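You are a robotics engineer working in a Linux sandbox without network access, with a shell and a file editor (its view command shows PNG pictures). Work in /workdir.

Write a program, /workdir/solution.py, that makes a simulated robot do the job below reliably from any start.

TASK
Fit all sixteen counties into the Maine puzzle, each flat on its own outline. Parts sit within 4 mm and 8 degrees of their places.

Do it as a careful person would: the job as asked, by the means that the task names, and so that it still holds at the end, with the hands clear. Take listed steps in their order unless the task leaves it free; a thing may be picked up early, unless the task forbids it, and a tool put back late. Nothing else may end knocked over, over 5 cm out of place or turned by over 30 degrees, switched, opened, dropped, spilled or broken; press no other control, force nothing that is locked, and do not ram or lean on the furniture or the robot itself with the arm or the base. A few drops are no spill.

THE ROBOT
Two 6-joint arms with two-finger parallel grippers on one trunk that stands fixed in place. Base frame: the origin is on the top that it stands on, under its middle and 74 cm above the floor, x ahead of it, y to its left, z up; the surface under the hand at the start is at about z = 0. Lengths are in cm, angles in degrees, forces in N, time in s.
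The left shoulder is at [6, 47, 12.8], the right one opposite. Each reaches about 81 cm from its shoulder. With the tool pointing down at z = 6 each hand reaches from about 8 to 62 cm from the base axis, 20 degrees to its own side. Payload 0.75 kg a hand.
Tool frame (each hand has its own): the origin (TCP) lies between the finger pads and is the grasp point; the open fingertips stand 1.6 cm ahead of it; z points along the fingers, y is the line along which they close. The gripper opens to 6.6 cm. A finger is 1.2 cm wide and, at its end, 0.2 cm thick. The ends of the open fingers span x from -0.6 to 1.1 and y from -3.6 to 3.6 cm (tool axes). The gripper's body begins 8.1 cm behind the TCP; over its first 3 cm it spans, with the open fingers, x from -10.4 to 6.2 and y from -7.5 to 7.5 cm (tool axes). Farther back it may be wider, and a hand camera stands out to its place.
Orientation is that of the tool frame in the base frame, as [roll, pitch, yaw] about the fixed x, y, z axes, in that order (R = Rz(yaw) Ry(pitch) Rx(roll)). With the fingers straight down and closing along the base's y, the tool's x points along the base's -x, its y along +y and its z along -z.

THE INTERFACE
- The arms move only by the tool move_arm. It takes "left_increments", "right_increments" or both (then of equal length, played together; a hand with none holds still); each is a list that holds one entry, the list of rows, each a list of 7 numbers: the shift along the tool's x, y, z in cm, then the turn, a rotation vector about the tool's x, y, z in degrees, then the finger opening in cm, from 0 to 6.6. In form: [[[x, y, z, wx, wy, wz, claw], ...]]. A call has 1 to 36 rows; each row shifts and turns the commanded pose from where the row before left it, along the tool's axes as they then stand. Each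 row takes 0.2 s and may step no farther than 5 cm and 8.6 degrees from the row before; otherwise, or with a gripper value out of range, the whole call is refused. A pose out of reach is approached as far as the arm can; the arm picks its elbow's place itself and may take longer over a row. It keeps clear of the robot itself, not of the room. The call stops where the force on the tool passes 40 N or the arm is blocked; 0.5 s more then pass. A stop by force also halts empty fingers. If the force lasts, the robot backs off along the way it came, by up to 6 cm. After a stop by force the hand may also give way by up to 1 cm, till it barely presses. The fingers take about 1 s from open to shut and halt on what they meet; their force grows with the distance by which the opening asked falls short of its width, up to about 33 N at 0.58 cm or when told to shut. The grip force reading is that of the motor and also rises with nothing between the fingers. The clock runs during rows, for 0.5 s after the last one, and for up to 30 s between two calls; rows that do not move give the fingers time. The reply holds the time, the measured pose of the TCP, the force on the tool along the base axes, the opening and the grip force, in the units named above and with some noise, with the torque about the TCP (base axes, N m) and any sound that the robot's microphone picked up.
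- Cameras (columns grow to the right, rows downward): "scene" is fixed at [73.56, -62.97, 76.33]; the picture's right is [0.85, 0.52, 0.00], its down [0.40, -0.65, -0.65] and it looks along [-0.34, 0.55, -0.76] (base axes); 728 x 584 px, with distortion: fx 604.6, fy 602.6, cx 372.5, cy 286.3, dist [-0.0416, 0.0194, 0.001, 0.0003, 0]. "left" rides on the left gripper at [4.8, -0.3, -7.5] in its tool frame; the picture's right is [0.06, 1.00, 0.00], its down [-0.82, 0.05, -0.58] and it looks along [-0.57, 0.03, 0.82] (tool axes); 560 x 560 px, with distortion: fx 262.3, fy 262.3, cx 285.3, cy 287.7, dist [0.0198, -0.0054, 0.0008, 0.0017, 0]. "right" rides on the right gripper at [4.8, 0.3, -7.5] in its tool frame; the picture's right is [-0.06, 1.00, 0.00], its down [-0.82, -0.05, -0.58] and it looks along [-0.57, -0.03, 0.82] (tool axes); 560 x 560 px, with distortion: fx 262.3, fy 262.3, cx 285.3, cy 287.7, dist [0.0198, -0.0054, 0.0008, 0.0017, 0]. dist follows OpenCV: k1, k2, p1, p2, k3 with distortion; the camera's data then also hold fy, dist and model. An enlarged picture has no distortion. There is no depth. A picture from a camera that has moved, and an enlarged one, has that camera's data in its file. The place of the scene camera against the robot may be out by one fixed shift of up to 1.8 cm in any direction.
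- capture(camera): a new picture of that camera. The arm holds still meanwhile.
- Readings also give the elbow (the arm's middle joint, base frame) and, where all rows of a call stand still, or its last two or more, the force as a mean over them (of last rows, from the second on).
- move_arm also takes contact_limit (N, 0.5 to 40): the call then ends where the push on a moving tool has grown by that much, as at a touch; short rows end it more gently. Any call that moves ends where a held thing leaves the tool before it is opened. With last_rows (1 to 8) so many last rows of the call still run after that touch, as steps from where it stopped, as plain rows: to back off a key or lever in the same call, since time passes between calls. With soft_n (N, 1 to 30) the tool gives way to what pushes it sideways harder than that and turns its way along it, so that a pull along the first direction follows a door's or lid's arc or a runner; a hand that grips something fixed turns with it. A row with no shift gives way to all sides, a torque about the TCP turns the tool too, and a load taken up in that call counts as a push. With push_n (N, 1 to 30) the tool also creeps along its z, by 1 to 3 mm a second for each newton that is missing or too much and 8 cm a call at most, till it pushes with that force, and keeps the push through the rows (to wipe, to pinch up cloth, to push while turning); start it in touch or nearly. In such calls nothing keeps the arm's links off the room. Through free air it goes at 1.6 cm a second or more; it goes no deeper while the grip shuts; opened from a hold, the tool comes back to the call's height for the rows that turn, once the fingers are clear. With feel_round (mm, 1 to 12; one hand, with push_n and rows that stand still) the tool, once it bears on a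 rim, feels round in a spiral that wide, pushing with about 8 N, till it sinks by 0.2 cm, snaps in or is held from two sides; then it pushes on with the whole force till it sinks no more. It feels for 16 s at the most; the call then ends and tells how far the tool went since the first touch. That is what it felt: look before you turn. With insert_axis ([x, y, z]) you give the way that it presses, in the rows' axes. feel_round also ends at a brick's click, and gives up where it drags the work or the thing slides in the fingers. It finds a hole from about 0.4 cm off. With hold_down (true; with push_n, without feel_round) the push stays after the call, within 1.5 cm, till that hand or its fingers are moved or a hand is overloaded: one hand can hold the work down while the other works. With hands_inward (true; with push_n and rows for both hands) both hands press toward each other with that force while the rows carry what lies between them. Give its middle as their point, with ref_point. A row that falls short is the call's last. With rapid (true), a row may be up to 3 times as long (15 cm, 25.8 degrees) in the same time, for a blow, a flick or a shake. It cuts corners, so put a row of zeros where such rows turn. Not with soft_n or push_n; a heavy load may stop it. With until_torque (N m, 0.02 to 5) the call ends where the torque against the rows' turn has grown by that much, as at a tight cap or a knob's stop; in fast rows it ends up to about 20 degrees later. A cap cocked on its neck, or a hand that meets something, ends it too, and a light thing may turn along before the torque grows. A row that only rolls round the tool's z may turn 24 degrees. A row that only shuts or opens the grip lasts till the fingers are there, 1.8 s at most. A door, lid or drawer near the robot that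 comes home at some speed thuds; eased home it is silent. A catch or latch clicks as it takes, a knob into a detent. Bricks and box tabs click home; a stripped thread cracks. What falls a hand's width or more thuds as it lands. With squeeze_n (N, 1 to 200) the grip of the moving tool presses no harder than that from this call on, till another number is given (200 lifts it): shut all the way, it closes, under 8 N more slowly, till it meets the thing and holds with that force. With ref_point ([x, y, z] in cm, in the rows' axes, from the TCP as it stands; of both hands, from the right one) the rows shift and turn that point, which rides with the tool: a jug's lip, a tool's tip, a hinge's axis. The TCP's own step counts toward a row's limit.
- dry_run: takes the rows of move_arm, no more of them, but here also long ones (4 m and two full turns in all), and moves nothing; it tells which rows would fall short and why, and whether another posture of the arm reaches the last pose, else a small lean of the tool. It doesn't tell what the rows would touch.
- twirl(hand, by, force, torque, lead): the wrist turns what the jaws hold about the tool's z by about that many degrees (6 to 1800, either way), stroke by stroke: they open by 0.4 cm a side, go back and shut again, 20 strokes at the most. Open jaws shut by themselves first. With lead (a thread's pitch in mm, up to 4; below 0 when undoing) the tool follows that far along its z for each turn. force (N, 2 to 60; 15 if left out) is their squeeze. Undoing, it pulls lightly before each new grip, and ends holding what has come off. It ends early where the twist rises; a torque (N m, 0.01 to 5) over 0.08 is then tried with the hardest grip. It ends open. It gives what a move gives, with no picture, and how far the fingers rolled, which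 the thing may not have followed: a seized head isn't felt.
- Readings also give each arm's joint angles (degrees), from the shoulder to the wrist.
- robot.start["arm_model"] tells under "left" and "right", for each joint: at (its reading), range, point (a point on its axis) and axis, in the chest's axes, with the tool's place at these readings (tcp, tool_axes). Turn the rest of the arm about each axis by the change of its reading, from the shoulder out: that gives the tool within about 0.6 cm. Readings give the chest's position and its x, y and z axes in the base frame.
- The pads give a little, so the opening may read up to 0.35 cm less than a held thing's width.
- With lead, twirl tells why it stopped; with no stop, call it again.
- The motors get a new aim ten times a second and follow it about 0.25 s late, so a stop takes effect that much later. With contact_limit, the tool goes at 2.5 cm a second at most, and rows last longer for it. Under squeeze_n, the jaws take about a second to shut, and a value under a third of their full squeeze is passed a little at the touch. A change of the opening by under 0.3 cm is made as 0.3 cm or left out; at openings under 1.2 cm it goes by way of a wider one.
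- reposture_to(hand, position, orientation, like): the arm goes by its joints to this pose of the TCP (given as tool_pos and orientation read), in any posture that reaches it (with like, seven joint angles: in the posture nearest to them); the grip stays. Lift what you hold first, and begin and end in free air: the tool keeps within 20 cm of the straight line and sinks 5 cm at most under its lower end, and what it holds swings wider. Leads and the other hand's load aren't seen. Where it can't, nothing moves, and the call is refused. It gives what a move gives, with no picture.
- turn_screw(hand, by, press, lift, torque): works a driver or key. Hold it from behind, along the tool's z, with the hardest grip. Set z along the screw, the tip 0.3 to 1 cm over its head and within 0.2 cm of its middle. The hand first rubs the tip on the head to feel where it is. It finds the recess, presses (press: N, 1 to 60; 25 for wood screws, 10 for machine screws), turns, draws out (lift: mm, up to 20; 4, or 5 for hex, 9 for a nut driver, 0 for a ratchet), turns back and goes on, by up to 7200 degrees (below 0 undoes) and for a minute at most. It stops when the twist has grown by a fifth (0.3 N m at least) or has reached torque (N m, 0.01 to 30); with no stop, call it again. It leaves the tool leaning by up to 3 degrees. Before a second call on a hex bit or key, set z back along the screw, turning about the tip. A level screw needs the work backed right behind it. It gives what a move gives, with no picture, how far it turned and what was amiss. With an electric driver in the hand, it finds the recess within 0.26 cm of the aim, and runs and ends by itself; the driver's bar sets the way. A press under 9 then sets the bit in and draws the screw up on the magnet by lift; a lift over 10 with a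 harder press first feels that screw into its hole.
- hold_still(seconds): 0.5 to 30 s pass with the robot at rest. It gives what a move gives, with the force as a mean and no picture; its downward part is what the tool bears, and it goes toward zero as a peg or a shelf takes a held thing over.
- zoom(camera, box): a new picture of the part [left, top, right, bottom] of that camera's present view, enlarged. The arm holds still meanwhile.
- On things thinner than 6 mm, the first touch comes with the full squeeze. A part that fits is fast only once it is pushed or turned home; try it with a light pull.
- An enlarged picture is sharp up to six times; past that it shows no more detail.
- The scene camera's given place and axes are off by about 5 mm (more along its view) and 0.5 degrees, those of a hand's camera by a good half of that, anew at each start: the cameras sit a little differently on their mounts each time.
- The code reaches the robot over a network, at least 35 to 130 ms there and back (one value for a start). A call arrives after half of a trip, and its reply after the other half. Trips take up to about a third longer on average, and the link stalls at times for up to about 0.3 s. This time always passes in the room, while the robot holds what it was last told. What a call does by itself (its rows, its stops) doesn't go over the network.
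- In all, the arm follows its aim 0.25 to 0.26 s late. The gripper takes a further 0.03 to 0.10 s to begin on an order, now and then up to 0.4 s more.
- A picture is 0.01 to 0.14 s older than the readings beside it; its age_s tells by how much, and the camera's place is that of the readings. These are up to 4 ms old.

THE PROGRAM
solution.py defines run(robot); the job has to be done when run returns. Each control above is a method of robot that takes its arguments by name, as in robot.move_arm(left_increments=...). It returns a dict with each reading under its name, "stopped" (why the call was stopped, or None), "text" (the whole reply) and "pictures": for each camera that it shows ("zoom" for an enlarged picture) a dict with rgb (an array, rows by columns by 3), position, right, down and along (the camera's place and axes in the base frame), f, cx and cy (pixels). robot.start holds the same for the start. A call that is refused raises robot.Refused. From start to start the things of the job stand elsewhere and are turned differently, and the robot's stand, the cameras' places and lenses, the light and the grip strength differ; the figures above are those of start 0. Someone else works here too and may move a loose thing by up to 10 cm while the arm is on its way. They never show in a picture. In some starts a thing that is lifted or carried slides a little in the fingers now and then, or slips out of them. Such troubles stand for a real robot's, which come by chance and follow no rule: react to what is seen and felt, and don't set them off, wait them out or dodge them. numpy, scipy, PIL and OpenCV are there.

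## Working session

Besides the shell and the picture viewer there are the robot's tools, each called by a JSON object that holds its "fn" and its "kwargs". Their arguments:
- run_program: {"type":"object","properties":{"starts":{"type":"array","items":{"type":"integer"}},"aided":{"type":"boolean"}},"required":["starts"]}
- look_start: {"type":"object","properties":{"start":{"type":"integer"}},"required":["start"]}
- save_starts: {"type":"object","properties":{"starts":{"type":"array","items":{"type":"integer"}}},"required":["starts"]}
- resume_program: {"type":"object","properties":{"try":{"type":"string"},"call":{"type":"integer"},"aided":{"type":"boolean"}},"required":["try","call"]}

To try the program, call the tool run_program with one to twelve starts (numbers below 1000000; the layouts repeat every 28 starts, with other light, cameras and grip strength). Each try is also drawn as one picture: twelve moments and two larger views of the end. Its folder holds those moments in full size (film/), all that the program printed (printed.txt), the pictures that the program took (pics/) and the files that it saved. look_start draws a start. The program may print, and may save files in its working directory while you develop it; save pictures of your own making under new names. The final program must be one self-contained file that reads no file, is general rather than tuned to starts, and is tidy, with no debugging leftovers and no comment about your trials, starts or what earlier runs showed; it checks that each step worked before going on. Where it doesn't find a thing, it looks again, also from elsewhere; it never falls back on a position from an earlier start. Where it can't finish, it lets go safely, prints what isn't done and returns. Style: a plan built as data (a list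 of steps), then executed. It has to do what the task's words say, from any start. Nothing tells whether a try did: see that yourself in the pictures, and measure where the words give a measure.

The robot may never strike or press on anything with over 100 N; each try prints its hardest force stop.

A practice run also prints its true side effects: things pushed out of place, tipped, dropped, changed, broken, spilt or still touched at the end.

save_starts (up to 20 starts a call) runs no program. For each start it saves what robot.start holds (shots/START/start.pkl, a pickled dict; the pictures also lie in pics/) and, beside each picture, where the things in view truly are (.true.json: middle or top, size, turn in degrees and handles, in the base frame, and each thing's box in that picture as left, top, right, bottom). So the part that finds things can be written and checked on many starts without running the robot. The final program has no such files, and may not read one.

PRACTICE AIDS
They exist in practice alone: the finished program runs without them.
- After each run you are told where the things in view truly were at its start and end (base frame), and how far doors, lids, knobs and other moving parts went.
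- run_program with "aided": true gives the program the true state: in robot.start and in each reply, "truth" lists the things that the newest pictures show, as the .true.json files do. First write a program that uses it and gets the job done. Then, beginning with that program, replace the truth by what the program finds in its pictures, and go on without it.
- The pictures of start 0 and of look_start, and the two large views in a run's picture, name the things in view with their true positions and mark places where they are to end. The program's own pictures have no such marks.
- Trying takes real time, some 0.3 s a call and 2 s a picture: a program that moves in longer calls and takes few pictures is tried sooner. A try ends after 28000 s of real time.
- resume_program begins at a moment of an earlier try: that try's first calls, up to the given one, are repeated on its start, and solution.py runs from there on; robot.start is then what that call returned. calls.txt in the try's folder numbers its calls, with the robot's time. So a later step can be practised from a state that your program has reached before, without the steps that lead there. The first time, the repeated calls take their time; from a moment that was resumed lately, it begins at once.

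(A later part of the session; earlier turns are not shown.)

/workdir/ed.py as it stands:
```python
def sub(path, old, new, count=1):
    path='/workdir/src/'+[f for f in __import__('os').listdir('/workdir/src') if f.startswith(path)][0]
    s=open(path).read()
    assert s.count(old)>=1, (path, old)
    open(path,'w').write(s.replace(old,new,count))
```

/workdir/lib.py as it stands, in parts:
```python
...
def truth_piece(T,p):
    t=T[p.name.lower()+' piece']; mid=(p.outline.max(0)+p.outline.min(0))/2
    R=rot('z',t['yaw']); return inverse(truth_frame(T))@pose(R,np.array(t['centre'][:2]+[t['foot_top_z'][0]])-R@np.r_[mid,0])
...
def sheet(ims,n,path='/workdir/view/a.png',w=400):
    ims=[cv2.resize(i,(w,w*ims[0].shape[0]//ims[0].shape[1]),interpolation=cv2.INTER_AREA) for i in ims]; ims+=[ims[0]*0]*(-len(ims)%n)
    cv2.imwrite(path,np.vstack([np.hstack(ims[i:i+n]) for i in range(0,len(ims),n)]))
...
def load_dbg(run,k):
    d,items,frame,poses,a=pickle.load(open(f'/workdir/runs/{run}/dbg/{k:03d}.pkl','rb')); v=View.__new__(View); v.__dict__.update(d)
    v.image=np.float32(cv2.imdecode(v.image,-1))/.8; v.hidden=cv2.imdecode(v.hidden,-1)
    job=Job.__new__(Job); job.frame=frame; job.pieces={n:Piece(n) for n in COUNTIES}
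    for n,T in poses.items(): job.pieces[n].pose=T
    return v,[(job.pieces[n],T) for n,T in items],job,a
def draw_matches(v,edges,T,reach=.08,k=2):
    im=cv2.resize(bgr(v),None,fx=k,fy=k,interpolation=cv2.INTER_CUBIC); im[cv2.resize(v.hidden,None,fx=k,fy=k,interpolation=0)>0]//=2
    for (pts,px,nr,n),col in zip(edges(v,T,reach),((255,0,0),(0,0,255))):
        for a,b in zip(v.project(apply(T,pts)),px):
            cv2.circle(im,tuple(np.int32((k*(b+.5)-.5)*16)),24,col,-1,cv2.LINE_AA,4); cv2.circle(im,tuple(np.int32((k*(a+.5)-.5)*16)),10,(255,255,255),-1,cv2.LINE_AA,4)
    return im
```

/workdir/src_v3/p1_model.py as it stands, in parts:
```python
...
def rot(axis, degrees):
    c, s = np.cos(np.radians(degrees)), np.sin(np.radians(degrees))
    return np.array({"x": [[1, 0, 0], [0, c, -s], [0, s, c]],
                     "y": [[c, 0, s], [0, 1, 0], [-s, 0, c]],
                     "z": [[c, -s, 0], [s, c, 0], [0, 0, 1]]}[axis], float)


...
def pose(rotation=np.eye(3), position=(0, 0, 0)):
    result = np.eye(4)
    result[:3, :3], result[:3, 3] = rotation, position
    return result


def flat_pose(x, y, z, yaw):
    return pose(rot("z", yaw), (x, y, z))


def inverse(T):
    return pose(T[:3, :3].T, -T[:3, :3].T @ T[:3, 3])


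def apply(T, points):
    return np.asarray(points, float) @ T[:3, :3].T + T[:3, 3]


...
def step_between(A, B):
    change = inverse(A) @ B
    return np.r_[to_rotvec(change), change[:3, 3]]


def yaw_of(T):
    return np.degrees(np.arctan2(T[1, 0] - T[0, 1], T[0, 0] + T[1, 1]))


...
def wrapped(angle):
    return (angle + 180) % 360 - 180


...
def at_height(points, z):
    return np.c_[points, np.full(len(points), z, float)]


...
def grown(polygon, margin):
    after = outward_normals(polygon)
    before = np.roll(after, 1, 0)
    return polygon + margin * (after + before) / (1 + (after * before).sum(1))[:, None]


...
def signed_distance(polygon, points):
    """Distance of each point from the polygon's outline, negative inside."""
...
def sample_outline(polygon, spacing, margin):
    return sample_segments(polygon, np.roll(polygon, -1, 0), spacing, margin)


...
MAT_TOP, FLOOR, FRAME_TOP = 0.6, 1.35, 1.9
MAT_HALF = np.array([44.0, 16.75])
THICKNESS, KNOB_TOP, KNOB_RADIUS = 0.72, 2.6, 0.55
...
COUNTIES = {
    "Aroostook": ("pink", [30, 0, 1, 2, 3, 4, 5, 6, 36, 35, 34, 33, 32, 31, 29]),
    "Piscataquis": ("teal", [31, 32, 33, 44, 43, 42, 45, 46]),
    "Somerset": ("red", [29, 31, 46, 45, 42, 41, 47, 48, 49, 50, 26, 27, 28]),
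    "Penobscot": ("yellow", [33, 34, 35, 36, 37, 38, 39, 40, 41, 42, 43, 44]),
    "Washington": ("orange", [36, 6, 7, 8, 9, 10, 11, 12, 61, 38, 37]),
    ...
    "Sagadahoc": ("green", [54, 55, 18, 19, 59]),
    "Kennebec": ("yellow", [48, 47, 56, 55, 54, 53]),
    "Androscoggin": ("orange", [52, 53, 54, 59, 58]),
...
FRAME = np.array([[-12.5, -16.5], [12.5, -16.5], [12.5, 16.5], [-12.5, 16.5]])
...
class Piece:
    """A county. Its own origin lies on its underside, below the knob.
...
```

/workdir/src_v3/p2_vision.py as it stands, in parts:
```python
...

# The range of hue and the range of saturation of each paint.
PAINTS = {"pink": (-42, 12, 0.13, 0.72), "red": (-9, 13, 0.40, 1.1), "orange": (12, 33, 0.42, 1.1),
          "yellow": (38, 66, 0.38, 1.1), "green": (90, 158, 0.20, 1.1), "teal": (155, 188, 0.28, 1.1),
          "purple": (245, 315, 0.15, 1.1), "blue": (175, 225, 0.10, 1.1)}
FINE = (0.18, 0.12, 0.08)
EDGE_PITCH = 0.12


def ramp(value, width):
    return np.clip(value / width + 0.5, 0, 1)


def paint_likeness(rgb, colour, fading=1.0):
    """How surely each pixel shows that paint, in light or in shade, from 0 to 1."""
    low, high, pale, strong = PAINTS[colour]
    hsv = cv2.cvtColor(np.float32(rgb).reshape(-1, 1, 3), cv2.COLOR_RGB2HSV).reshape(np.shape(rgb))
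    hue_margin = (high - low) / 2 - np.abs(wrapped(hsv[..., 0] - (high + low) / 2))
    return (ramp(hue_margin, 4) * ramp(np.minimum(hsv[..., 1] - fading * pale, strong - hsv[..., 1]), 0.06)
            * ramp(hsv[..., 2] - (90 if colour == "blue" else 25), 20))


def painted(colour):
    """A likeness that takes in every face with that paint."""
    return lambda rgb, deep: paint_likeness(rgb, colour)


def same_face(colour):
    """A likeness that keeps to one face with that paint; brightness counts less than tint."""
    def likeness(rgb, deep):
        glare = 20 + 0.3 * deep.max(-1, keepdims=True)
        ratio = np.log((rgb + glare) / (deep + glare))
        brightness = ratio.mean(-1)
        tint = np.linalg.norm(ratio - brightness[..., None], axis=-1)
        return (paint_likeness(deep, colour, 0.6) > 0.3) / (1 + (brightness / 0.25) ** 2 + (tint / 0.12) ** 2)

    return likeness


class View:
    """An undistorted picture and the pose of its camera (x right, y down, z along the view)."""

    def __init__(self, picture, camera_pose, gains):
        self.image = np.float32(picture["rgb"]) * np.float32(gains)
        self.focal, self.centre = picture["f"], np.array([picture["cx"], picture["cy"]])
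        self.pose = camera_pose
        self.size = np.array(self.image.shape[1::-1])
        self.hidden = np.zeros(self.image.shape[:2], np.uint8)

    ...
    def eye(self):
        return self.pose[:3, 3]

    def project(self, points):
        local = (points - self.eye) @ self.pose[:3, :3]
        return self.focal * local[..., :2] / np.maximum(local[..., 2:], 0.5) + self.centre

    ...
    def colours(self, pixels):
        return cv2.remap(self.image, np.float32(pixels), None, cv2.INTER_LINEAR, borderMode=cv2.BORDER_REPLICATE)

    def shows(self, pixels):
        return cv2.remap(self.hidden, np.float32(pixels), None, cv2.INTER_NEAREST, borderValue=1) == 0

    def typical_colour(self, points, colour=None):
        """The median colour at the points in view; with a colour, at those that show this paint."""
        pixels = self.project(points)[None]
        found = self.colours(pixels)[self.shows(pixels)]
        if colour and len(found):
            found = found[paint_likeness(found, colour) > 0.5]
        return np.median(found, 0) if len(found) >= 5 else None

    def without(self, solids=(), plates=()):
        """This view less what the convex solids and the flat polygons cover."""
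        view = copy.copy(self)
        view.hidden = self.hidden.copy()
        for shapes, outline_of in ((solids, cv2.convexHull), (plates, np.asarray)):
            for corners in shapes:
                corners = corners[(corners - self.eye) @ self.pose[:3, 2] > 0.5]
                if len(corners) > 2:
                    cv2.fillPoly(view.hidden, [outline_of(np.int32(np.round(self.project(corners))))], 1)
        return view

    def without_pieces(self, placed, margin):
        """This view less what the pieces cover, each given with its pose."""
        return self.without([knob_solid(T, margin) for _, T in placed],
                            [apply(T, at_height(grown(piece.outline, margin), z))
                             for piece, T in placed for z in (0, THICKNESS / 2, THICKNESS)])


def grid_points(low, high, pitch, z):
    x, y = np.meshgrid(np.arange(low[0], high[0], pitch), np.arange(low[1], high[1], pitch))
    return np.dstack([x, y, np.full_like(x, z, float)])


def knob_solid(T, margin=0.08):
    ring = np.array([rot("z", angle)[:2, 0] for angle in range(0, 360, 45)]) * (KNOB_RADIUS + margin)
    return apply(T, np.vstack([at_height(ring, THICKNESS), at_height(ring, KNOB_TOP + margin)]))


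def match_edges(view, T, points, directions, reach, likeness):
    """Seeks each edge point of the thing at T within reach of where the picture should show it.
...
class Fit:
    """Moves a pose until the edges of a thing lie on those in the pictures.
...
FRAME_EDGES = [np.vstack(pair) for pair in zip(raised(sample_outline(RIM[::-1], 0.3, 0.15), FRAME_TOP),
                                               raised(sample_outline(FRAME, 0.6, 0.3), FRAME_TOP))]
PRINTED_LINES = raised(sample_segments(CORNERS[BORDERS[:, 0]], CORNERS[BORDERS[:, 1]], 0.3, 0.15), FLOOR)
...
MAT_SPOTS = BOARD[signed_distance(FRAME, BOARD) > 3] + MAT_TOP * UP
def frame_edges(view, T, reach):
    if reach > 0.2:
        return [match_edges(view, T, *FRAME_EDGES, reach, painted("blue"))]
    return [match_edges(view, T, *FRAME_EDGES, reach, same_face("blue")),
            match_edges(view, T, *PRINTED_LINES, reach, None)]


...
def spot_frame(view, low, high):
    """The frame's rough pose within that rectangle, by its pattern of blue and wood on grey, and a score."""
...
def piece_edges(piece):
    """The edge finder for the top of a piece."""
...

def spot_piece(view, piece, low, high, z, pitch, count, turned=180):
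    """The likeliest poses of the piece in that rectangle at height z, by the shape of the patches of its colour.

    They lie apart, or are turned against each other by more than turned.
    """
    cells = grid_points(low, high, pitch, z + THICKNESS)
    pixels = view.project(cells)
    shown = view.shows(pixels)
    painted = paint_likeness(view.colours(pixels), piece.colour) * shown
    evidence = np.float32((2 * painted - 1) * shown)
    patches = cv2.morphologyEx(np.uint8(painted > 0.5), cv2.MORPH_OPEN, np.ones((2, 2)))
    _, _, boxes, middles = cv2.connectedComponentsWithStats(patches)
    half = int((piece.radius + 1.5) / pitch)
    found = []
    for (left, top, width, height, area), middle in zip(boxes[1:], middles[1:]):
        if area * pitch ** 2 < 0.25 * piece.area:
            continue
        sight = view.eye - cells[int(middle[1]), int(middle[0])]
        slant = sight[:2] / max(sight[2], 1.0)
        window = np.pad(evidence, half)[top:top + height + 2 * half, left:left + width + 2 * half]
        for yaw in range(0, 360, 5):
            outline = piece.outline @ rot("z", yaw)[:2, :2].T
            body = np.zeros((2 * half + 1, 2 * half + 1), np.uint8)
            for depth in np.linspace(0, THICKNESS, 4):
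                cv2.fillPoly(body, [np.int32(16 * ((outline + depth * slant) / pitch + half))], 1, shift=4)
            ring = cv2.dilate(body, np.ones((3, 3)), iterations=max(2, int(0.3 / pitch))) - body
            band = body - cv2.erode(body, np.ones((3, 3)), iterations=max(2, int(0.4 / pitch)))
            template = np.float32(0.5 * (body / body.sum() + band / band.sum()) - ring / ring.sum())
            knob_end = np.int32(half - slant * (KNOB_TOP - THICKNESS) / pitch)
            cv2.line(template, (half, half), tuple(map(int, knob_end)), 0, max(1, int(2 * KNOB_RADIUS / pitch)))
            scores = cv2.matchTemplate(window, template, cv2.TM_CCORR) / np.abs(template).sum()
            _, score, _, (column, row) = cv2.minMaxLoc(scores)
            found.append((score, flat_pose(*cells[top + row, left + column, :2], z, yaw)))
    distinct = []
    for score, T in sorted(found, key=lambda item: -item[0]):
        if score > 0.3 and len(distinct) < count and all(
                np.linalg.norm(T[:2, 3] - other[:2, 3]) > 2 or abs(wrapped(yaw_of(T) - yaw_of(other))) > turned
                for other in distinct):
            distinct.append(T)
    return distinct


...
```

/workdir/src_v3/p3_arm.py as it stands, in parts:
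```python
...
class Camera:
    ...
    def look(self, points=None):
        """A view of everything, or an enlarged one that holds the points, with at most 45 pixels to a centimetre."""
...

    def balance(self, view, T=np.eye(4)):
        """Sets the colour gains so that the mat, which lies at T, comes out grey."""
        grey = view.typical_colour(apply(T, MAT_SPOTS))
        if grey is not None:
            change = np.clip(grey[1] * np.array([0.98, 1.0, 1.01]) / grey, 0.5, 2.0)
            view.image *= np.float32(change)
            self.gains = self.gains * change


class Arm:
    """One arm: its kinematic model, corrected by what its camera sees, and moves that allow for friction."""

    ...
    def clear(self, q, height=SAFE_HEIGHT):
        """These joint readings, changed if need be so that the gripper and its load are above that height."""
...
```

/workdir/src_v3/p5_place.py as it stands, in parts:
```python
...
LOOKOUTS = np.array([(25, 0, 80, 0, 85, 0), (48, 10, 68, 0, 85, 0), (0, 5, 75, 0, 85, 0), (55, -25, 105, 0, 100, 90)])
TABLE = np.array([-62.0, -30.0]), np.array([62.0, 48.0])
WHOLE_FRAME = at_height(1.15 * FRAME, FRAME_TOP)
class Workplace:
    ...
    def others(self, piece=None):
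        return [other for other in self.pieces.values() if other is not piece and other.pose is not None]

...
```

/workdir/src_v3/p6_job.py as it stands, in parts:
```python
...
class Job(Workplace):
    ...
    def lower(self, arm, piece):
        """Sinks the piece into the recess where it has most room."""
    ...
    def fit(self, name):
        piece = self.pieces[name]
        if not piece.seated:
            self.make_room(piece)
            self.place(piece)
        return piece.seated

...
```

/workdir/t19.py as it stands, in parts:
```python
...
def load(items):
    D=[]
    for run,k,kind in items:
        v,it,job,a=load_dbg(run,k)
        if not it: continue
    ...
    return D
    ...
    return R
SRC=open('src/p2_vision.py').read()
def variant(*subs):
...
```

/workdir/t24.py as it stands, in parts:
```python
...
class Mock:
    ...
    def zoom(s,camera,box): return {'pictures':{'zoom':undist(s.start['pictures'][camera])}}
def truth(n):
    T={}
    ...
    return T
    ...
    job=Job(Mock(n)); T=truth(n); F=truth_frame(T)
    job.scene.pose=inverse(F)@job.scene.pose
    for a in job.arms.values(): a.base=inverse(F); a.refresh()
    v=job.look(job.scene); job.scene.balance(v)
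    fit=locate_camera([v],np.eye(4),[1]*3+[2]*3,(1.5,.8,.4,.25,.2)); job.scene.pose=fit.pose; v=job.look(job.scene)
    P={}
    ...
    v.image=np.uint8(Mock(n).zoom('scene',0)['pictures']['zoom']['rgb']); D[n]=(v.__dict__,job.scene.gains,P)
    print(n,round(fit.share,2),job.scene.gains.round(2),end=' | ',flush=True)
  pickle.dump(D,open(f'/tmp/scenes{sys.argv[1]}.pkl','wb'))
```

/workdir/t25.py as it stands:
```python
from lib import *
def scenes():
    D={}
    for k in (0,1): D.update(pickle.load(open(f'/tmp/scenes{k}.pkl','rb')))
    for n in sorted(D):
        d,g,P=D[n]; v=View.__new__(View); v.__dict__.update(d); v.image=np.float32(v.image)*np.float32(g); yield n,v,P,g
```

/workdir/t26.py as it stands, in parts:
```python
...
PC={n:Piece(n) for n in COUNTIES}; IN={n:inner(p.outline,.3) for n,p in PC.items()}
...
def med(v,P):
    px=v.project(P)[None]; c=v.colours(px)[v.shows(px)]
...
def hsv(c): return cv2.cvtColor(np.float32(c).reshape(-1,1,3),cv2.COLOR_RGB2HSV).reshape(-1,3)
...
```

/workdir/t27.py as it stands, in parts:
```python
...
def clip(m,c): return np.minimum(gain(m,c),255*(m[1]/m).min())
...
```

```bash
cd /workdir && ls /tmp/id_*; cat > t28.py <<'EOF'
# re-toned logged views
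from t26 import *
import re,sys,t23
def toned(rgb,k): return np.float32(350*k*rgb/(350+(k-1)*rgb))
def odds(c): return c/(350-c)
def entries(run):
    L=open(f'runs/{run}/log.txt').read().splitlines(); hand=None; out=[]
    for i,l in enumerate(L):
        m=re.match(r'\[\d+\] ===== \w+ (\w+)',l)
        if m: hand=m[1]
        m=re.match(r'\[\d+\] (identify|resight|piece) (\w+) (\w+).*<(\d+)>',l)
        if m: out.append((int(m[4]),m[1],m[3] if m[1]=='identify' else hand,l))
        m=re.match(r'\[\d+\]\s+<(\d+)>',l)
        if m: out.append((int(m[1]),'wide','scene',l))
    return out
def fixes(run):
    path=f'/tmp/fix_{run}.pkl'
    if os.path.exists(path): return pickle.load(open(path,'rb'))
    J={}
    for f in glob.glob(f'runs/{run}/pics/*zoom.json'):
        j=json.load(open(f)); J.setdefault((round(j['f']),round(j['cx']),round(j['cy'])),[]).append(f[:-4]+'png')
    G={}; M={}
    for k,kind,cam,l in entries(run):
        if kind!='identify': continue
        v,it,job,a=load_dbg(run,k); c=J.get((round(v.focal),*np.round(v.centre).astype(int)),[])
        if cam not in G and len(c)==1:
            raw=cv2.imread(c[0])[...,::-1].astype(float); m=(raw.min(2)>60)&(raw.max(2)<180); G[cam]=((v.image[m]+.6)/raw[m]).mean(0)
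        v=v.without_pieces([(p,p.pose) for p in job.others()]+it,1.0)
        P=grid_points(-MAT_HALF+1,MAT_HALF-1,.5,MAT_TOP).reshape(-1,3); P=P[(signed_distance(FRAME,apply(inverse(job.frame),P))>2)&((P-v.eye)@v.pose[:3,2]>3)]
        if len(P):
            px=v.project(P)[None]; c=v.colours(px)[v.shows(px)]
            if len(c)>40: M.setdefault(cam,[]).append(np.median(c,0))
    out={}
    for cam in G:
        o=odds(np.array(M[cam])/G[cam]); out[cam]=(G[cam],np.median(o[:,1:2]/o,0))
    pickle.dump(out,open(path,'wb')); return out
def load2(run,k,cam):
    v,it,job,a=load_dbg(run,k); g,K=fixes(run)[cam]; v.image=toned(np.minimum(v.image/g,255),K); return v,it,job
RUNS=[os.path.basename(f)[3:-4] for f in sorted(glob.glob('/tmp/id_*.pkl'))]
if __name__=='__main__':
    C={}
    for run in RUNS:
        print(run,{k:(g.round(2),K.round(2)) for k,(g,K) in fixes(run).items()})
        for k,name,cam,T,share,count,old,s,b,around in pickle.load(open(f'/tmp/id_{run}.pkl','rb'))[0]:
            if share<.85 or count<30: continue
            v,it,job=load2(run,k,cam); c=med(v.without([knob_solid(T,.2)]),apply(T,at_height(IN[name],THICKNESS)))
            if c is not None: C.setdefault(PC[name].colour,[]).append((run,k,c))
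    for k,L in C.items():
        H=hsv([l[2] for l in L]); H[:,0]=(H[:,0]+60)%360-60
        print(f'{k:7s}',len(L),'hue',np.percentile(H[:,0],[0,2,50,98,100]).round(),'sat',np.percentile(H[:,1],[0,2,10,50,99]).round(2),'val',np.percentile(H[:,2],[0,50,100]).round(),[(L[i][0][9:],L[i][1]) for i in np.argsort(H[:,1])[:3]])
EOF
python t28.py
```

```text
/tmp/id_021_start12.pkl
/tmp/id_021_start7.pkl
/tmp/id_022_start1000.pkl
/tmp/id_022_start1001.pkl
/tmp/id_022_start1002.pkl
/tmp/id_022_start1004.pkl
/tmp/id_022_start1005.pkl
/tmp/id_022_start1006.pkl
/tmp/id_022_start1007.pkl
/tmp/id_022_start1008.pkl
/tmp/id_022_start26.pkl
021_start12 {'scene': (array([1.02, 1.  , 0.99]), array([1.08, 1.  , 0.96])), 'left': (array([1.01, 1.  , 1.02]), array([1.09, 1.  , 0.92])), 'right': (array([1.05, 1.  , 0.98]), array([1.07, 1.  , 0.96]))}
021_start7 {'scene': (array([0.98, 1.  , 0.99]), array([1.02, 1.  , 0.95])), 'left': (array([0.95, 1.  , 1.15]), array([0.99, 1.  , 0.99])), 'right': (array([0.95, 1.  , 1.03]), array([0.96, 1.  , 1.01]))}
022_start1000 {'scene': (array([1.01, 1.  , 1.05]), array([1.06, 1.  , 1.04])), 'left': (array([1.  , 1.  , 1.11]), array([1.07, 1.  , 1.01])), 'right': (array([1.  , 1.  , 1.04]), array([1.06, 1.  , 1.02]))}
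022_start1001 {'scene': (array([0.95, 1.  , 1.07]), array([0.99, 1.  , 1.06])), 'left': (array([0.99, 1.  , 1.11]), array([1.04, 1.  , 1.05])), 'right': (array([0.99, 1.  , 1.05]), array([0.96, 1.  , 1.09]))}
022_start1002 {'scene': (array([1.04, 1.  , 0.96]), array([1.11, 1.  , 0.91])), 'left': (array([1.03, 1.  , 1.05]), array([1.09, 1.  , 0.9 ])), 'right': (array([1.01, 1.  , 1.  ]), array([1.07, 1.  , 0.94]))}
022_start1004 {'scene': (array([1.08, 1.  , 0.94]), array([1.18, 1.  , 0.88])), 'left': (array([1.06, 1.  , 1.  ]), array([1.14, 1.  , 0.89])), 'right': (array([1.1 , 1.  , 0.91]), array([1.17, 1.  , 0.86]))}
022_start1005 {'scene': (array([0.94, 1.  , 1.09]), array([0.99, 1.  , 1.05])), 'left': (array([1.31, 1.  , 1.08]), array([1.03, 1.  , 1.07])), 'right': (array([0.93, 1.  , 1.13]), array([1.01, 1.  , 1.04]))}
022_start1006 {'scene': (array([1.02, 1.  , 0.96]), array([1.07, 1.  , 0.91])), 'left': (array([1., 1., 1.]), array([1.05, 1.  , 0.92])), 'right': (array([1.04, 1.  , 0.94]), array([1.11, 1.  , 0.89]))}
022_start1007 {'scene': (array([0.99, 1.  , 0.97]), array([1.04, 1.  , 0.93])), 'left': (array([0.97, 1.  , 1.14]), array([1.04, 1.  , 0.96])), 'right': (array([0.95, 1.  , 0.99]), array([0.99, 1.  , 0.95]))}
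022_start1008 {'scene': (array([1.  , 1.  , 1.02]), array([1.07, 1.  , 1.01])), 'left': (array([0.99, 1.  , 1.07]), array([0.97, 1.  , 1.  ])), 'right': (array([0.87, 1.  , 1.14]), array([0.83, 1.  , 1.15]))}
022_start26 {'scene': (array([0.65, 1.  , 1.29]), array([0.56, 1.  , 1.35])), 'left': (array([1.54, 1.  , 1.18]), array([1.12, 1.  , 0.92])), 'right': (array([1.08, 1.  , 0.93]), array([1.14, 1.  , 0.86]))}
pink    73 hue [-16. -15. -12.  -5.  -5.] sat [0.15 0.25 0.26 0.36 0.49] val [152. 234. 258.] [('1008', 1), ('1005', 13), ('1005', 157)]
red     23 hue [0. 1. 3. 4. 5.] sat [0.57 0.59 0.61 0.67 0.91] val [144. 226. 258.] [('1005', 140), ('1001', 2), ('1008', 2)]
teal    26 hue [171. 172. 177. 180. 180.] sat [0.47 0.51 0.57 0.67 0.81] val [121. 177. 252.] [('7', 3), ('1008', 3), ('1007', 109)]
yellow  79 hue [35. 35. 46. 53. 57.] sat [0.25 0.4  0.54 0.72 0.97] val [147. 236. 259.] [('1008', 12), ('1001', 182), ('1001', 10)]
orange  80 hue [17. 18. 25. 29. 30.] sat [0.43 0.49 0.62 0.8  0.96] val [155. 231. 260.] [('1001', 67), ('1005', 7), ('1005', 80)]
purple  45 hue [-55. 231. 274. 292. 300.] sat [0.19 0.26 0.3  0.36 0.54] val [ 81. 173. 258.] [('1008', 9), ('26', 16), ('1006', 16)]
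green   69 hue [114. 128. 133. 142. 142.] sat [0.32 0.43 0.44 0.53 0.82] val [105. 164. 227.] [('7', 8), ('1006', 6), ('1006', 8)]
```

```bash
cd /workdir && python - <<'EOF'
from ed import sub
import re
s=open('src/p2_vision.py').read()
a=s.index('# The range of hue'); b=s.index('class View')
s=s[:a]+'''# The range of hue and the range of saturation of each paint.
PAINTS = {"pink": (-42, 8, 0.13, 0.7), "red": (-9, 12, 0.40, 1.1), "orange": (11, 33, 0.40, 1.1),
          "yellow": (38, 66, 0.38, 1.1), "green": (95, 158, 0.20, 1.1), "teal": (158, 188, 0.28, 1.1),
          "purple": (235, 320, 0.13, 1.1), "blue": (165, 228, 0.08, 1.1)}
WHITE = 350
FINE = (0.18, 0.12, 0.08)
EDGE_PITCH = 0.12


def ramp(value, width):
    return np.clip(value / width + 0.5, 0, 1)


def toned(rgb, gains):
    """The colours times the gains, which count less toward white."""
    return np.float32(WHITE * gains * rgb / (WHITE + (gains - 1) * rgb))


def paint_likeness(rgb, colour, faded=False):
    """How surely each pixel shows that paint, from 0 to 1; faded also takes in what glare makes of it."""
    low, high, pale, strong = PAINTS[colour]
    hsv = cv2.cvtColor(np.float32(rgb).reshape(-1, 1, 3), cv2.COLOR_RGB2HSV).reshape(np.shape(rgb))
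    hue_margin = (high - low) / 2 + 6 * faded - np.abs(wrapped(hsv[..., 0] - (high + low) / 2))
    saturation_margin = np.minimum(hsv[..., 1] - pale * (0.45 if faded else 1), strong - hsv[..., 1])
    return ramp(hue_margin, 4) * ramp(saturation_margin, 0.06) * ramp(hsv[..., 2] - (90 if colour == "blue" else 25), 20)


def painted(colour):
    """A likeness that takes in every face with that paint."""
    return lambda rgb, deep: paint_likeness(rgb, colour)


def same_face(colour):
    """A likeness that keeps to one face with that paint; brightness counts less than tint."""
    def likeness(rgb, deep):
        glare = 20 + 0.3 * deep.max(-1, keepdims=True)
        ratio = np.log((rgb + glare) / (deep + glare))
        brightness = ratio.mean(-1)
        tint = np.linalg.norm(ratio - brightness[..., None], axis=-1)
        possible = (paint_likeness(deep, colour, faded=True) > 0.3) | (deep.min(-1) > 215)
        return possible / (1 + (brightness / 0.25) ** 2 + (tint / 0.12) ** 2)

    return likeness


'''+s[b:]
s=s.replace('self.image = np.float32(picture["rgb"]) * np.float32(gains)','self.image = toned(picture["rgb"], gains)')
a=s.index('def spot_piece')
s=s[:a]+'''def spot_piece(view, piece, low, high, z, pitch, count, turned=180):
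    """The likeliest poses of the piece in that rectangle at height z, by the run of the edges and the paint within.

    They lie apart, or are turned against each other by more than turned.
    """
    pitch = max(pitch, piece.radius / 28)
    cells = grid_points(low, high, pitch / 2, z + THICKNESS)
    pixels = view.project(cells)
    rgb, shown = (cv2.blur(np.float32(layer), (2, 2))[::2, ::2] for layer in (view.colours(pixels), view.shows(pixels)))
    across, along = (cv2.Sobel(np.log(rgb + 40), -1, *axis) / 4 for axis in ((1, 0), (0, 1)))
    weight = cv2.erode(shown, np.ones((3, 3))) / ((across ** 2 + along ** 2).sum(2) + 0.08 ** 2)
    paint = (paint_likeness(rgb, piece.colour) + paint_likeness(rgb, piece.colour, faded=True)) / 2
    evidence = np.dstack([(along ** 2 - across ** 2).sum(2) * weight, -2 * (across * along).sum(2) * weight, paint * shown])
    half = int(piece.radius / pitch) + 2
    points, directions = sample_outline(piece.outline, pitch / 2, 0.1)
    inner = sample_outline(grown(piece.outline, -0.3), pitch / 2, 0.1)[0]
    found = []
    for yaw in range(0, 360, 4):
        turn = rot("z", yaw)[:2, :2]
        template = np.zeros((2 * half + 1, 2 * half + 1, 3), np.float32)
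        run = 2 * (np.arctan2(directions[:, 1], directions[:, 0]) + np.radians(yaw))
        for layer, (places, values) in enumerate([(points, np.cos(run)), (points, np.sin(run)), (inner, PAINT_WEIGHT)]):
            columns, rows = np.int32(np.round(places @ turn.T / pitch)).T + half
            np.add.at(template[..., layer], (rows, columns), values / len(places))
        _, score, _, (column, row) = cv2.minMaxLoc(cv2.matchTemplate(np.float32(evidence), template, cv2.TM_CCORR))
        found.append((score, flat_pose(*cells[2 * (row + half), 2 * (column + half), :2], z, yaw)))
    distinct = []
    for score, T in sorted(found, key=lambda item: -item[0]):
        if score > 0.55 and len(distinct) < count and all(
                np.linalg.norm(T[:2, 3] - other[:2, 3]) > 1.5 or abs(wrapped(yaw_of(T) - yaw_of(other))) > turned
                for other in distinct):
            distinct.append(T); SCORES.append(score)
    return distinct


PAINT_WEIGHT=0.6; SCORES=[]
def recognise(view, piece, around):
    """The best fit of the piece to what lies near that point, or None."""
    margin = piece.radius + 3
    fits = [Fit(piece_edges(piece), [view], guess, (5, 5, 10, 1, 1, 0.3), (0.5, 0.35, 0.25) + FINE)
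            for guess in spot_piece(view, piece, around[:2] - margin, around[:2] + margin, around[2], 0.08, 4, 15)]
    return max(fits, key=lambda fit: fit.share * (fit.count > 20), default=None)
'''
open('src/p2_vision.py','w').write(s)
EOF
cat > t29.py <<'EOF'
from t26 import *
import lib,sys,re
cv2.setNumThreads(1)
def retone(v,g):
    v.image=v.image/np.float32(g); m=med(v,MAT_SPOTS); o=m/(350-m); v.image=toned(v.image,o[1]/o)
def bench(sel,tag):
  R=[]; t=time.time()
  for n,v,P,g in scenes():
    if n not in sel: continue
    retone(v,g); known=[]
    for name in sorted(P,key=lambda n:-PC[n].area):
        T,vis=P[name]; p=PC[name]
        if vis>.8:
            lib.SCORES.clear(); H=spot_piece(v.without_pieces(known,.15),p,*TABLE,MAT_TOP,.2,5)
            r=next((i for i,h in enumerate(H) if np.linalg.norm(h[:2,3]-T[:2,3])<2),9); S=lib.SCORES+[0]*10
            R.append((n,name[:4],r,round(S[r],2),round(S[0] if r else S[1],2)))
        known.append((p,T))
  print(tag,len(R),f'{time.time()-t:.0f}s','ranks',np.bincount([r[2] for r in R]),'true',np.percentile([r[3] for r in R],[0,1,10,50]),'margin',np.percentile([r[3]-r[4] for r in R],[1,10,50]),[r for r in R if r[2]>0],flush=True)
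if __name__=='__main__':
  lib.PAINT_WEIGHT=float(sys.argv[1]); bench([1008,1005,1003,26,54,64,97,7,32,116],sys.argv[1])
EOF
(python t29.py 0.4 > /tmp/o0 2>&1 &) ; python t29.py 0.8 > /tmp/o1 2>&1; sleep 5; cat /tmp/o0 /tmp/o1
```

```text
0.8 149 358s ranks [135   8   0   1   0   0   0   0   0   5] true [0.    0.    1.178 1.54 ] margin [-1.446  0.01   0.53 ] [(7, 'Wald', 9, 0, 1.37), (26, 'Wald', 1, 1.36, 1.39), (32, 'Kenn', 9, 0, 1.41), (32, 'Wald', 1, 1.38, 1.38), (54, 'Some', 1, 0.89, 1.59), (54, 'Hanc', 1, 0.96, 1.51), (54, 'Wald', 1, 1.11, 1.26), (54, 'York', 1, 1.13, 1.6), (54, 'Linc', 9, 0, 1.6), (97, 'Wald', 1, 1.19, 1.46), (116, 'Kenn', 9, 0, 1.33), (116, 'Andr', 3, 1.18, 1.34), (1005, 'Wald', 1, 1.27, 1.33), (1008, 'Kenn', 9, 0, 1.48)]
```

```bash
cd /workdir; cat /tmp/o0; pgrep -af t29; grep -n "def spot_piece" -A3 src/p2_vision.py
```

```text
0.4 149 364s ranks [137   7   3   0   0   0   0   0   0   2] true [0.    0.312 0.894 1.17 ] margin [-0.816  0.04   0.41 ] [(7, 'Wald', 1, 0.76, 1.02), (26, 'Wald', 1, 1.01, 1.03), (54, 'Some', 1, 0.68, 1.2), (54, 'Hanc', 2, 0.65, 1.16), (54, 'Wald', 1, 0.75, 0.92), (54, 'York', 2, 0.76, 1.23), (54, 'Linc', 9, 0, 1.21), (97, 'Wald', 1, 0.86, 1.06), (116, 'Kenn', 1, 0.77, 0.97), (116, 'Andr', 2, 0.93, 0.95), (1005, 'Wald', 1, 0.92, 0.98), (1008, 'Kenn', 9, 0, 1.09)]
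279:def spot_piece(view, piece, low, high, z, pitch, count, turned=180):
280-    """The likeliest poses of the piece in that rectangle at height z, by the run of the edges and the paint within.
281-
282-    They lie apart, or are turned against each other by more than turned.
```

```bash
cd /workdir && cat > t30.py <<'EOF'
from t29 import *
ims=[]
want={1008:'Kennebec',32:'Kennebec',116:'Kennebec',54:'Lincoln',7:'Waldo',97:'Waldo'}
for n,v,P,g in scenes():
    if n not in want: continue
    retone(v,g); p=PC[want[n]]; known=[(PC[k],P[k][0]) for k in P if PC[k].area>p.area]
    H=spot_piece(v.without_pieces(known,.15),p,*TABLE,MAT_TOP,.2,5); im=bgr(v)
    for i,h in enumerate(H): c=np.int32(v.project(h[:3,3])); cv2.circle(im,tuple(c),14,(0,0,255),1); cv2.putText(im,str(i),tuple(c+12),0,.5,(0,0,255),2)
    cv2.circle(im,tuple(np.int32(v.project(P[p.name][0][:3,3]))),20,(255,0,0),2); ims.append(im)
sheet(ims,3,w=620)
EOF
python t30.py
```

```text
(no output)
```

View /workdir/view/a.png

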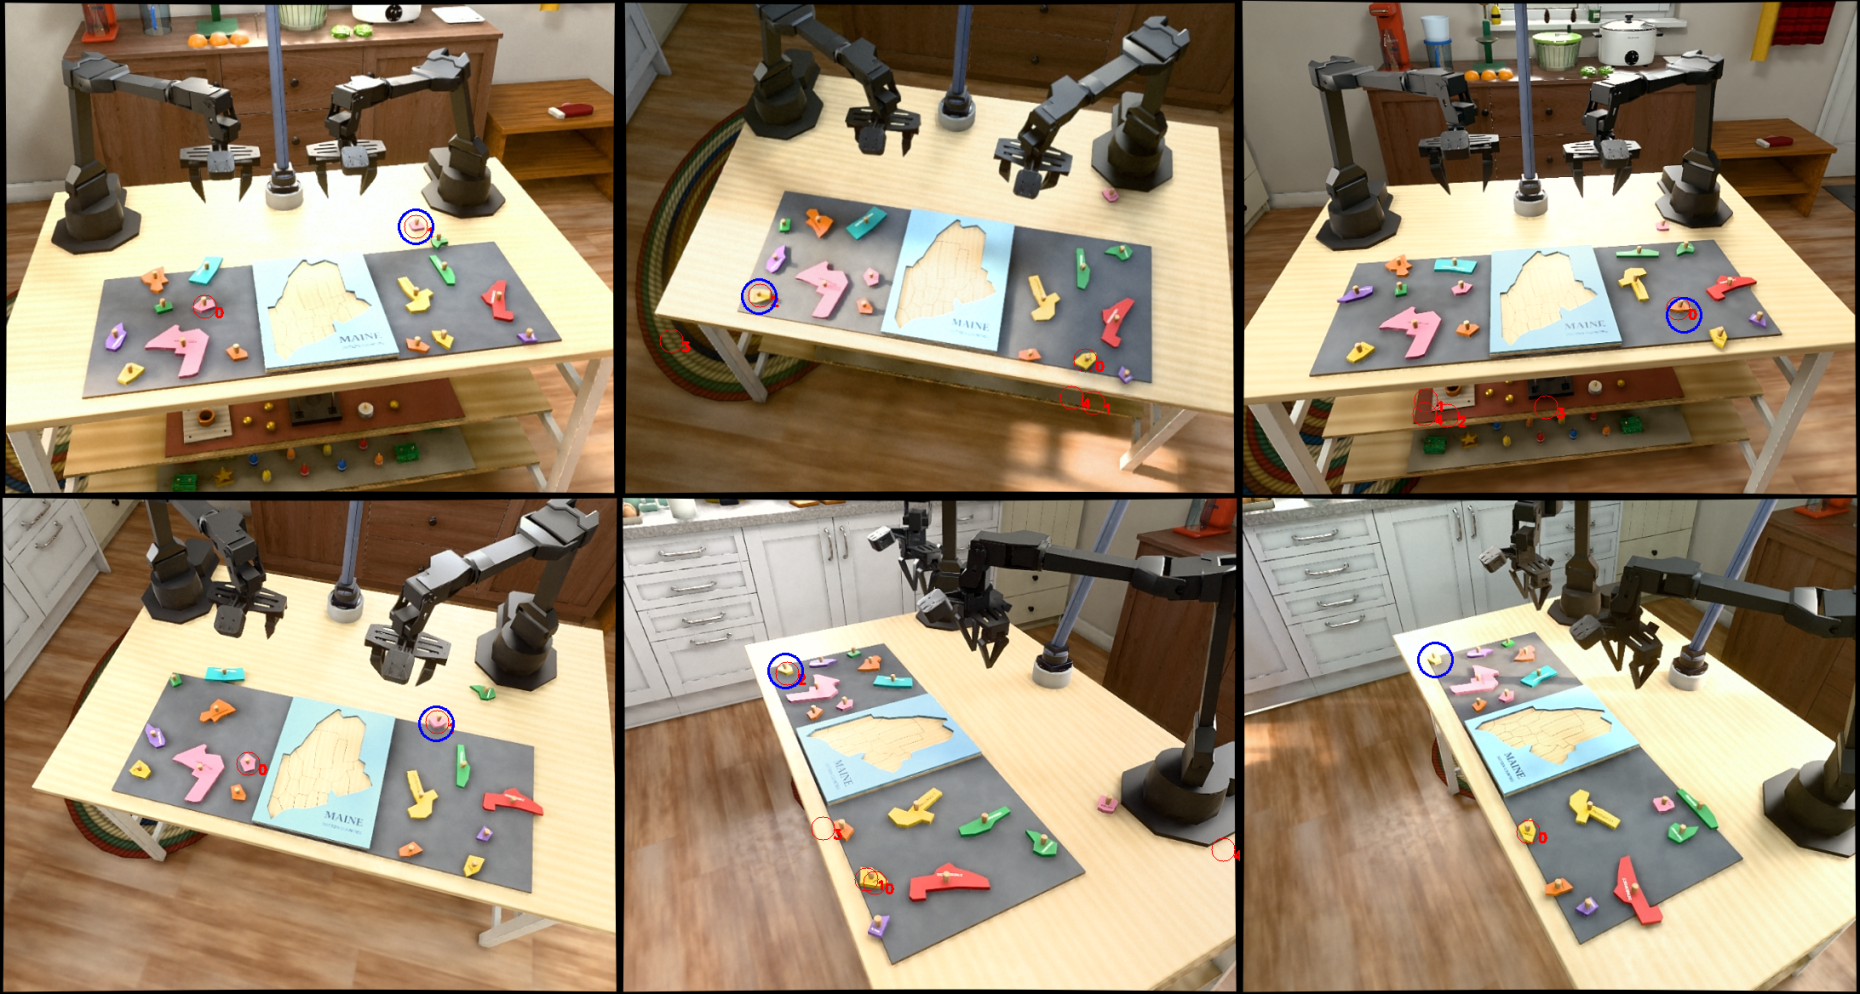

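```bash
cd /workdir && python - <<'EOF'
from ed import sub
sub('p2','    for yaw in range(0, 360, 4):\n        turn = rot("z", yaw)[:2, :2]\n        template = np.zeros((2 * half + 1, 2 * half + 1, 3)','    for yaw in np.linspace(0, 360, 3 * half, endpoint=False):\n        turn = rot("z", yaw)[:2, :2]\n        template = np.zeros((2 * half + 1, 2 * half + 1, 3)')
sub('p2','''        _, score, _, (column, row) = cv2.minMaxLoc(cv2.matchTemplate(np.float32(evidence), template, cv2.TM_CCORR))
        found.append((score, flat_pose(*cells[2 * (row + half), 2 * (column + half), :2], z, yaw)))
''','''        scores = cv2.matchTemplate(np.float32(evidence), template, cv2.TM_CCORR)
        for _ in range(count):
            _, score, _, (column, row) = cv2.minMaxLoc(scores)
            found.append((score, flat_pose(*cells[2 * (row + half), 2 * (column + half), :2], z, yaw)))
            cv2.circle(scores, (column, row), int(2 / pitch), 0, -1)
''')
sub('p2','np.linalg.norm(T[:2, 3] - other[:2, 3]) > 1.5 or','np.linalg.norm(T[:2, 3] - other[:2, 3]) > 2 or')
sub('p5','TABLE = np.array([-62.0, -30.0]), np.array([62.0, 48.0])','TABLE = np.array([-60.0, -25.0]), np.array([60.0, 46.0])')
sub('p3','''    def balance(self, view, T=np.eye(4)):
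        """Sets the colour gains so that the mat, which lies at T, comes out grey."""
        grey = view.typical_colour(apply(T, MAT_SPOTS))
        if grey is not None:
            change = np.clip(grey[1] * np.array([0.98, 1.0, 1.01]) / grey, 0.5, 2.0)
            view.image *= np.float32(change)
            self.gains = self.gains * change
''','''    def balance(self, view, T=np.eye(4)):
        """Sets the colour gains so that the mat, which lies at T, comes out grey; tells whether it is in view."""
        pixels = view.project(apply(T, MAT_SPOTS))[None]
        colours = view.colours(pixels)[view.shows(pixels)] + 1
        if len(colours) < 50:
            return False
        odds = colours / np.maximum(WHITE - colours, 1)
        darker = colours.max(1) <= np.percentile(colours.max(1), 70)
        self.gains = self.gains * np.median((odds[:, 1:2] / odds)[darker], 0)
        return True
''')
s=open('src/p2_vision.py').read()
a=s.index('    def typical_colour'); b=s.index('    def without(self')
open('src/p2_vision.py','w').write(s[:a]+s[b:])
EOF
python - <<'EOF'
import pickle,numpy as np
from t24 import *
# extent of the pieces' start places in world coordinates
X=[]
for n in sorted(map(int,os.listdir('shots'))):
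    T=truth(n)
    for k in COUNTIES:
        p=Piece(k)
        if k.lower()+' piece' in T: t=truth_piece(T,p); X.append(np.r_[t[:2,3],np.abs(t[0,3])+p.radius,t[1,3]-p.radius,t[1,3]+p.radius])
X=np.array(X); print(X.min(0),X.max(0))
EOF
(python t24.py 0 > /tmp/o0 2>&1 &) ; python t24.py 1 > /tmp/o1 2>&1; sleep 3; cat /tmp/o0 /tmp/o1 | tr '|' '\n' | tr -d '[]' | awk '{ if ($2<0.7) print }'
```

```text
[-43.01  -16.925  18.536 -19.549 -14.562] [42.827 31.534 49.755 28.322 37.232]
 26 0.02 0.55 1.   1.35 
 54 0.42 1.21 1.   0.89 
 2017 0.67 1.05 1.   0.89 
 7 0.67 0.99 1.   0.96 
 99 0.65 0.86 1.   1.04 
 115 0.11 1.06 1.   0.92 
 1003 0.68 0.95 1.   1.03 
 
```

```bash
cd /workdir && sed -i 's/v=job.look(job.scene); job.scene.balance(v)$/job.scene.balance(job.look(job.scene)); v=job.look(job.scene)/' t24.py && sed -i 's/v.image=np.float32(v.image)\*np.float32(g)/v.image=toned(v.image,g)/' t25.py && sed -i 's/    retone(v,g); known=\[\]/    known=[]/' t29.py && (python t24.py 0 > /tmp/o0 2>&1 &) ; python t24.py 1 > /tmp/o1 2>&1; sleep 3; cat /tmp/o0 /tmp/o1 | tr '|' '\n' | tr -d '[]' | awk '{ if ($2<0.75) print }'; python - <<'EOF'
from t25 import *
ims=[]
for n,v,P,g in scenes():
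    if n in (115,54,99,2017):
        im=draw_matches(v,frame_edges,np.eye(4),.2,k=4); c=(4*v.project(np.array([0,0,1.]))).astype(int); ims.append(np.pad(im,((500,500),(500,500),(0,0)))[c[1]+100:c[1]+900,c[0]+20:c[0]+980])
sheet(ims,2,w=800)
EOF
```

```text
 54 0.53 1.21 1.   0.89 
 104 0.74 0.96 1.   1.03 
 116 0.73 1.04 1.   0.91 
 2017 0.67 1.05 1.   0.89 
 7 0.67 0.99 1.   0.96 
 99 0.67 0.86 1.   1.04 
 115 0.15 1.06 1.   0.92 
 1003 0.69 0.95 1.   1.03 
 
```

View /workdir/view/a.png

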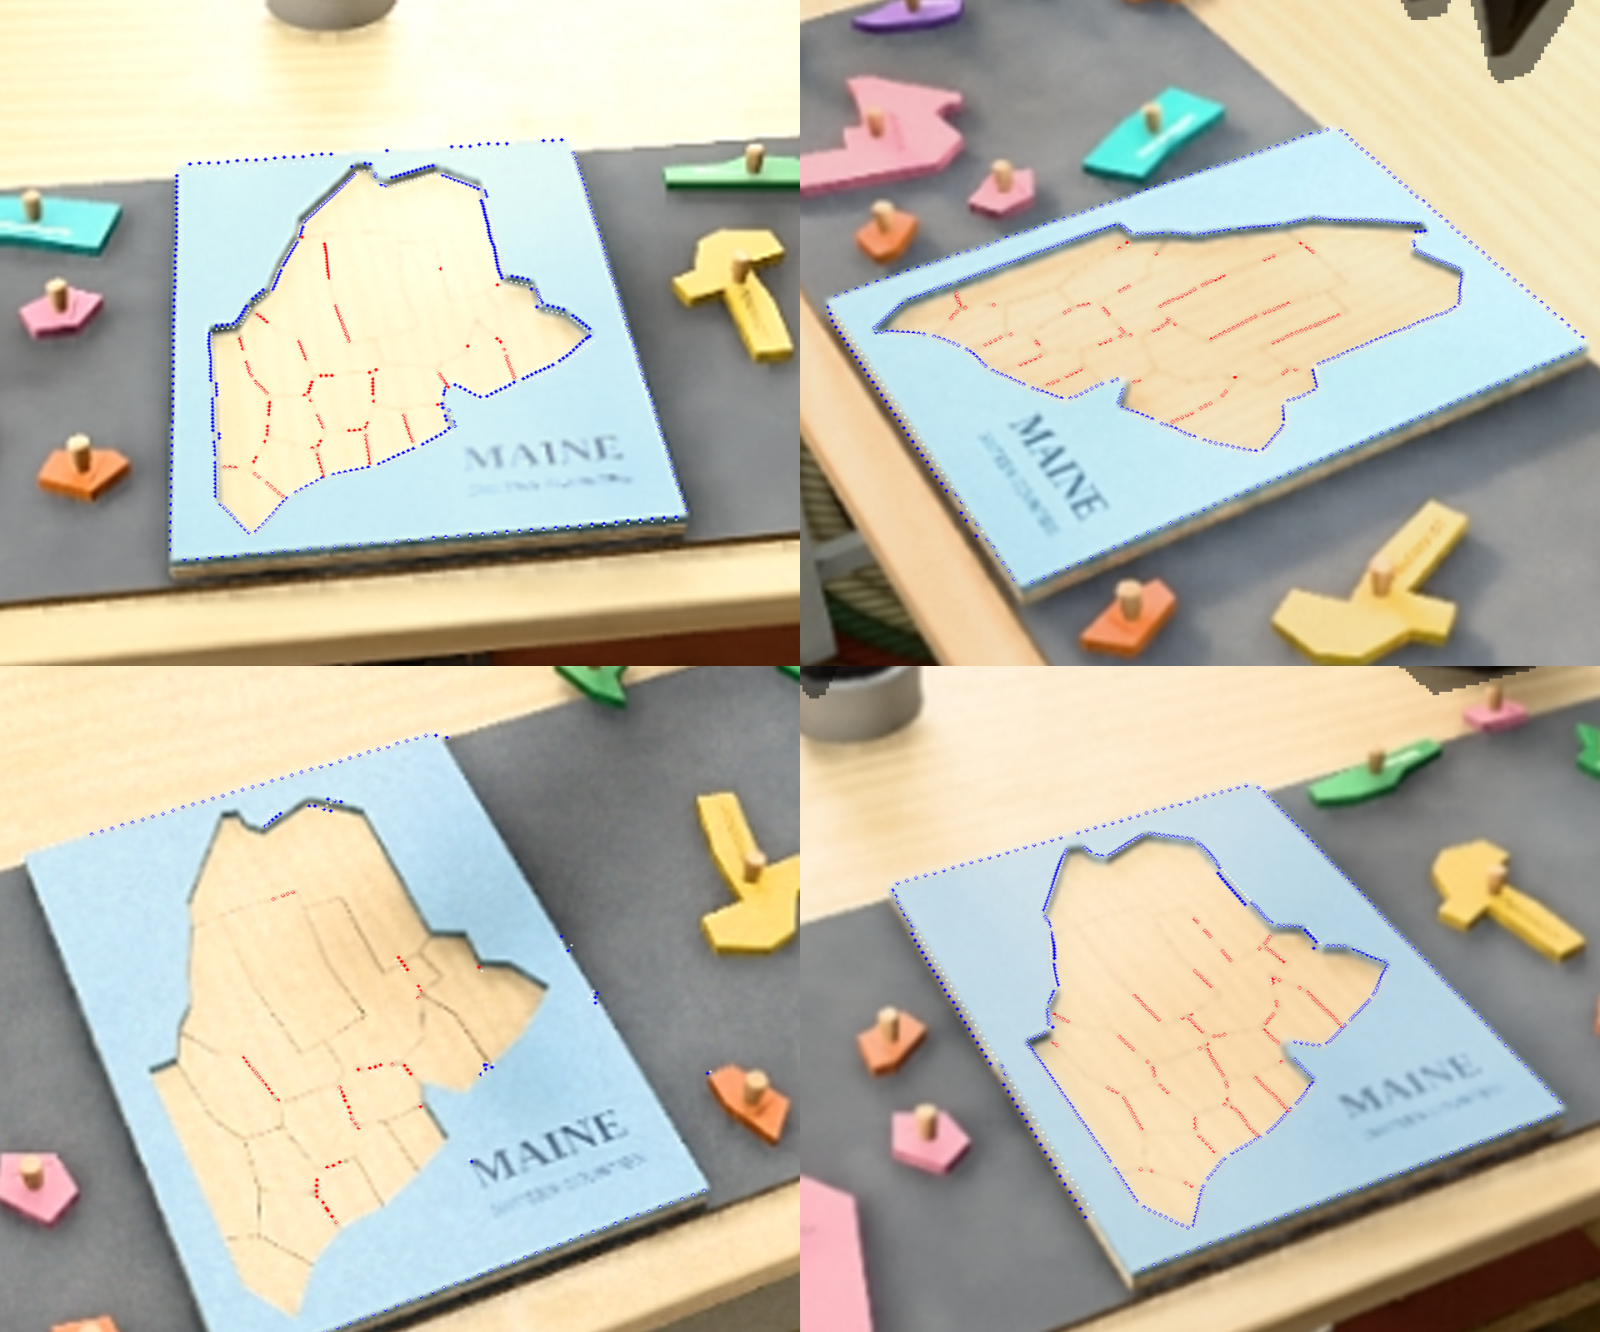

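```bash
cd /workdir && python - <<'EOF'
from ed import sub
sub('p2','''    if reach > 0.2:
        return [match_edges(view, T, *FRAME_EDGES, reach, painted("blue"))]
    return [match_edges(view, T, *FRAME_EDGES, reach, same_face("blue")),
            match_edges(view, T, *PRINTED_LINES, reach, None)]
''','''    """The edge finder for the frame. Glare can hide the printed lines, so only those that are found count."""
    found = [match_edges(view, T, *FRAME_EDGES, reach, painted("blue") if reach > 0.5 else same_face("blue"))]
    if reach <= 0.2:
        *lines, _ = match_edges(view, T, *PRINTED_LINES, reach, None)
        found.append((*lines, len(lines[0])))
    return found
''')
s=open('t24.py').read()
s=s.replace("""    job.scene.pose=inverse(F)@job.scene.pose
""","""    G,sc=spot_frame(job.look(job.scene),np.array([17,-25]),np.array([67,25])); job.scene.pose=inverse(G)@job.scene.pose
""").replace("[1]*3+[2]*3,(1.5,.8,.4,.25,.2)","[2]*6,(1.5,.8,.4,.2,.12,.1)").replace("job.scene.gains.round(2),","round(sc,2),np.abs(step_between(F,G)[2:5]).max().round(1),")
open('t24.py','w').write(s)
EOF
(python t24.py 0 > /tmp/o0 2>&1 &) ; python t24.py 1 > /tmp/o1 2>&1; sleep 8; cat /tmp/o0 /tmp/o1 | tr '|' '\n' | tr -d '[]' | sort -k2 -n | head -12;  cat /tmp/o0 /tmp/o1 | tr '|' '\n' | sort -k4 -n | tail -3
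```

```text
 
 1003 0.85 0.88 1.6 
 2017 0.89 0.9 1.0 
 2005 0.92 0.89 1.0 
 7 0.94 0.81 1.0 
 98 0.94 0.91 1.5 
 99 0.94 0.82 2.0 
 1005 0.95 0.84 1.8 
 2001 0.95 0.93 2.0 
 33 0.96 0.91 1.9 
 110 0.97 0.93 1.4 
 59 0.97 0.91 0.5 
 54 0.98 0.86 2.8 
 2015 0.99 0.86 3.0 
 1006 0.99 0.89 3.2 
```

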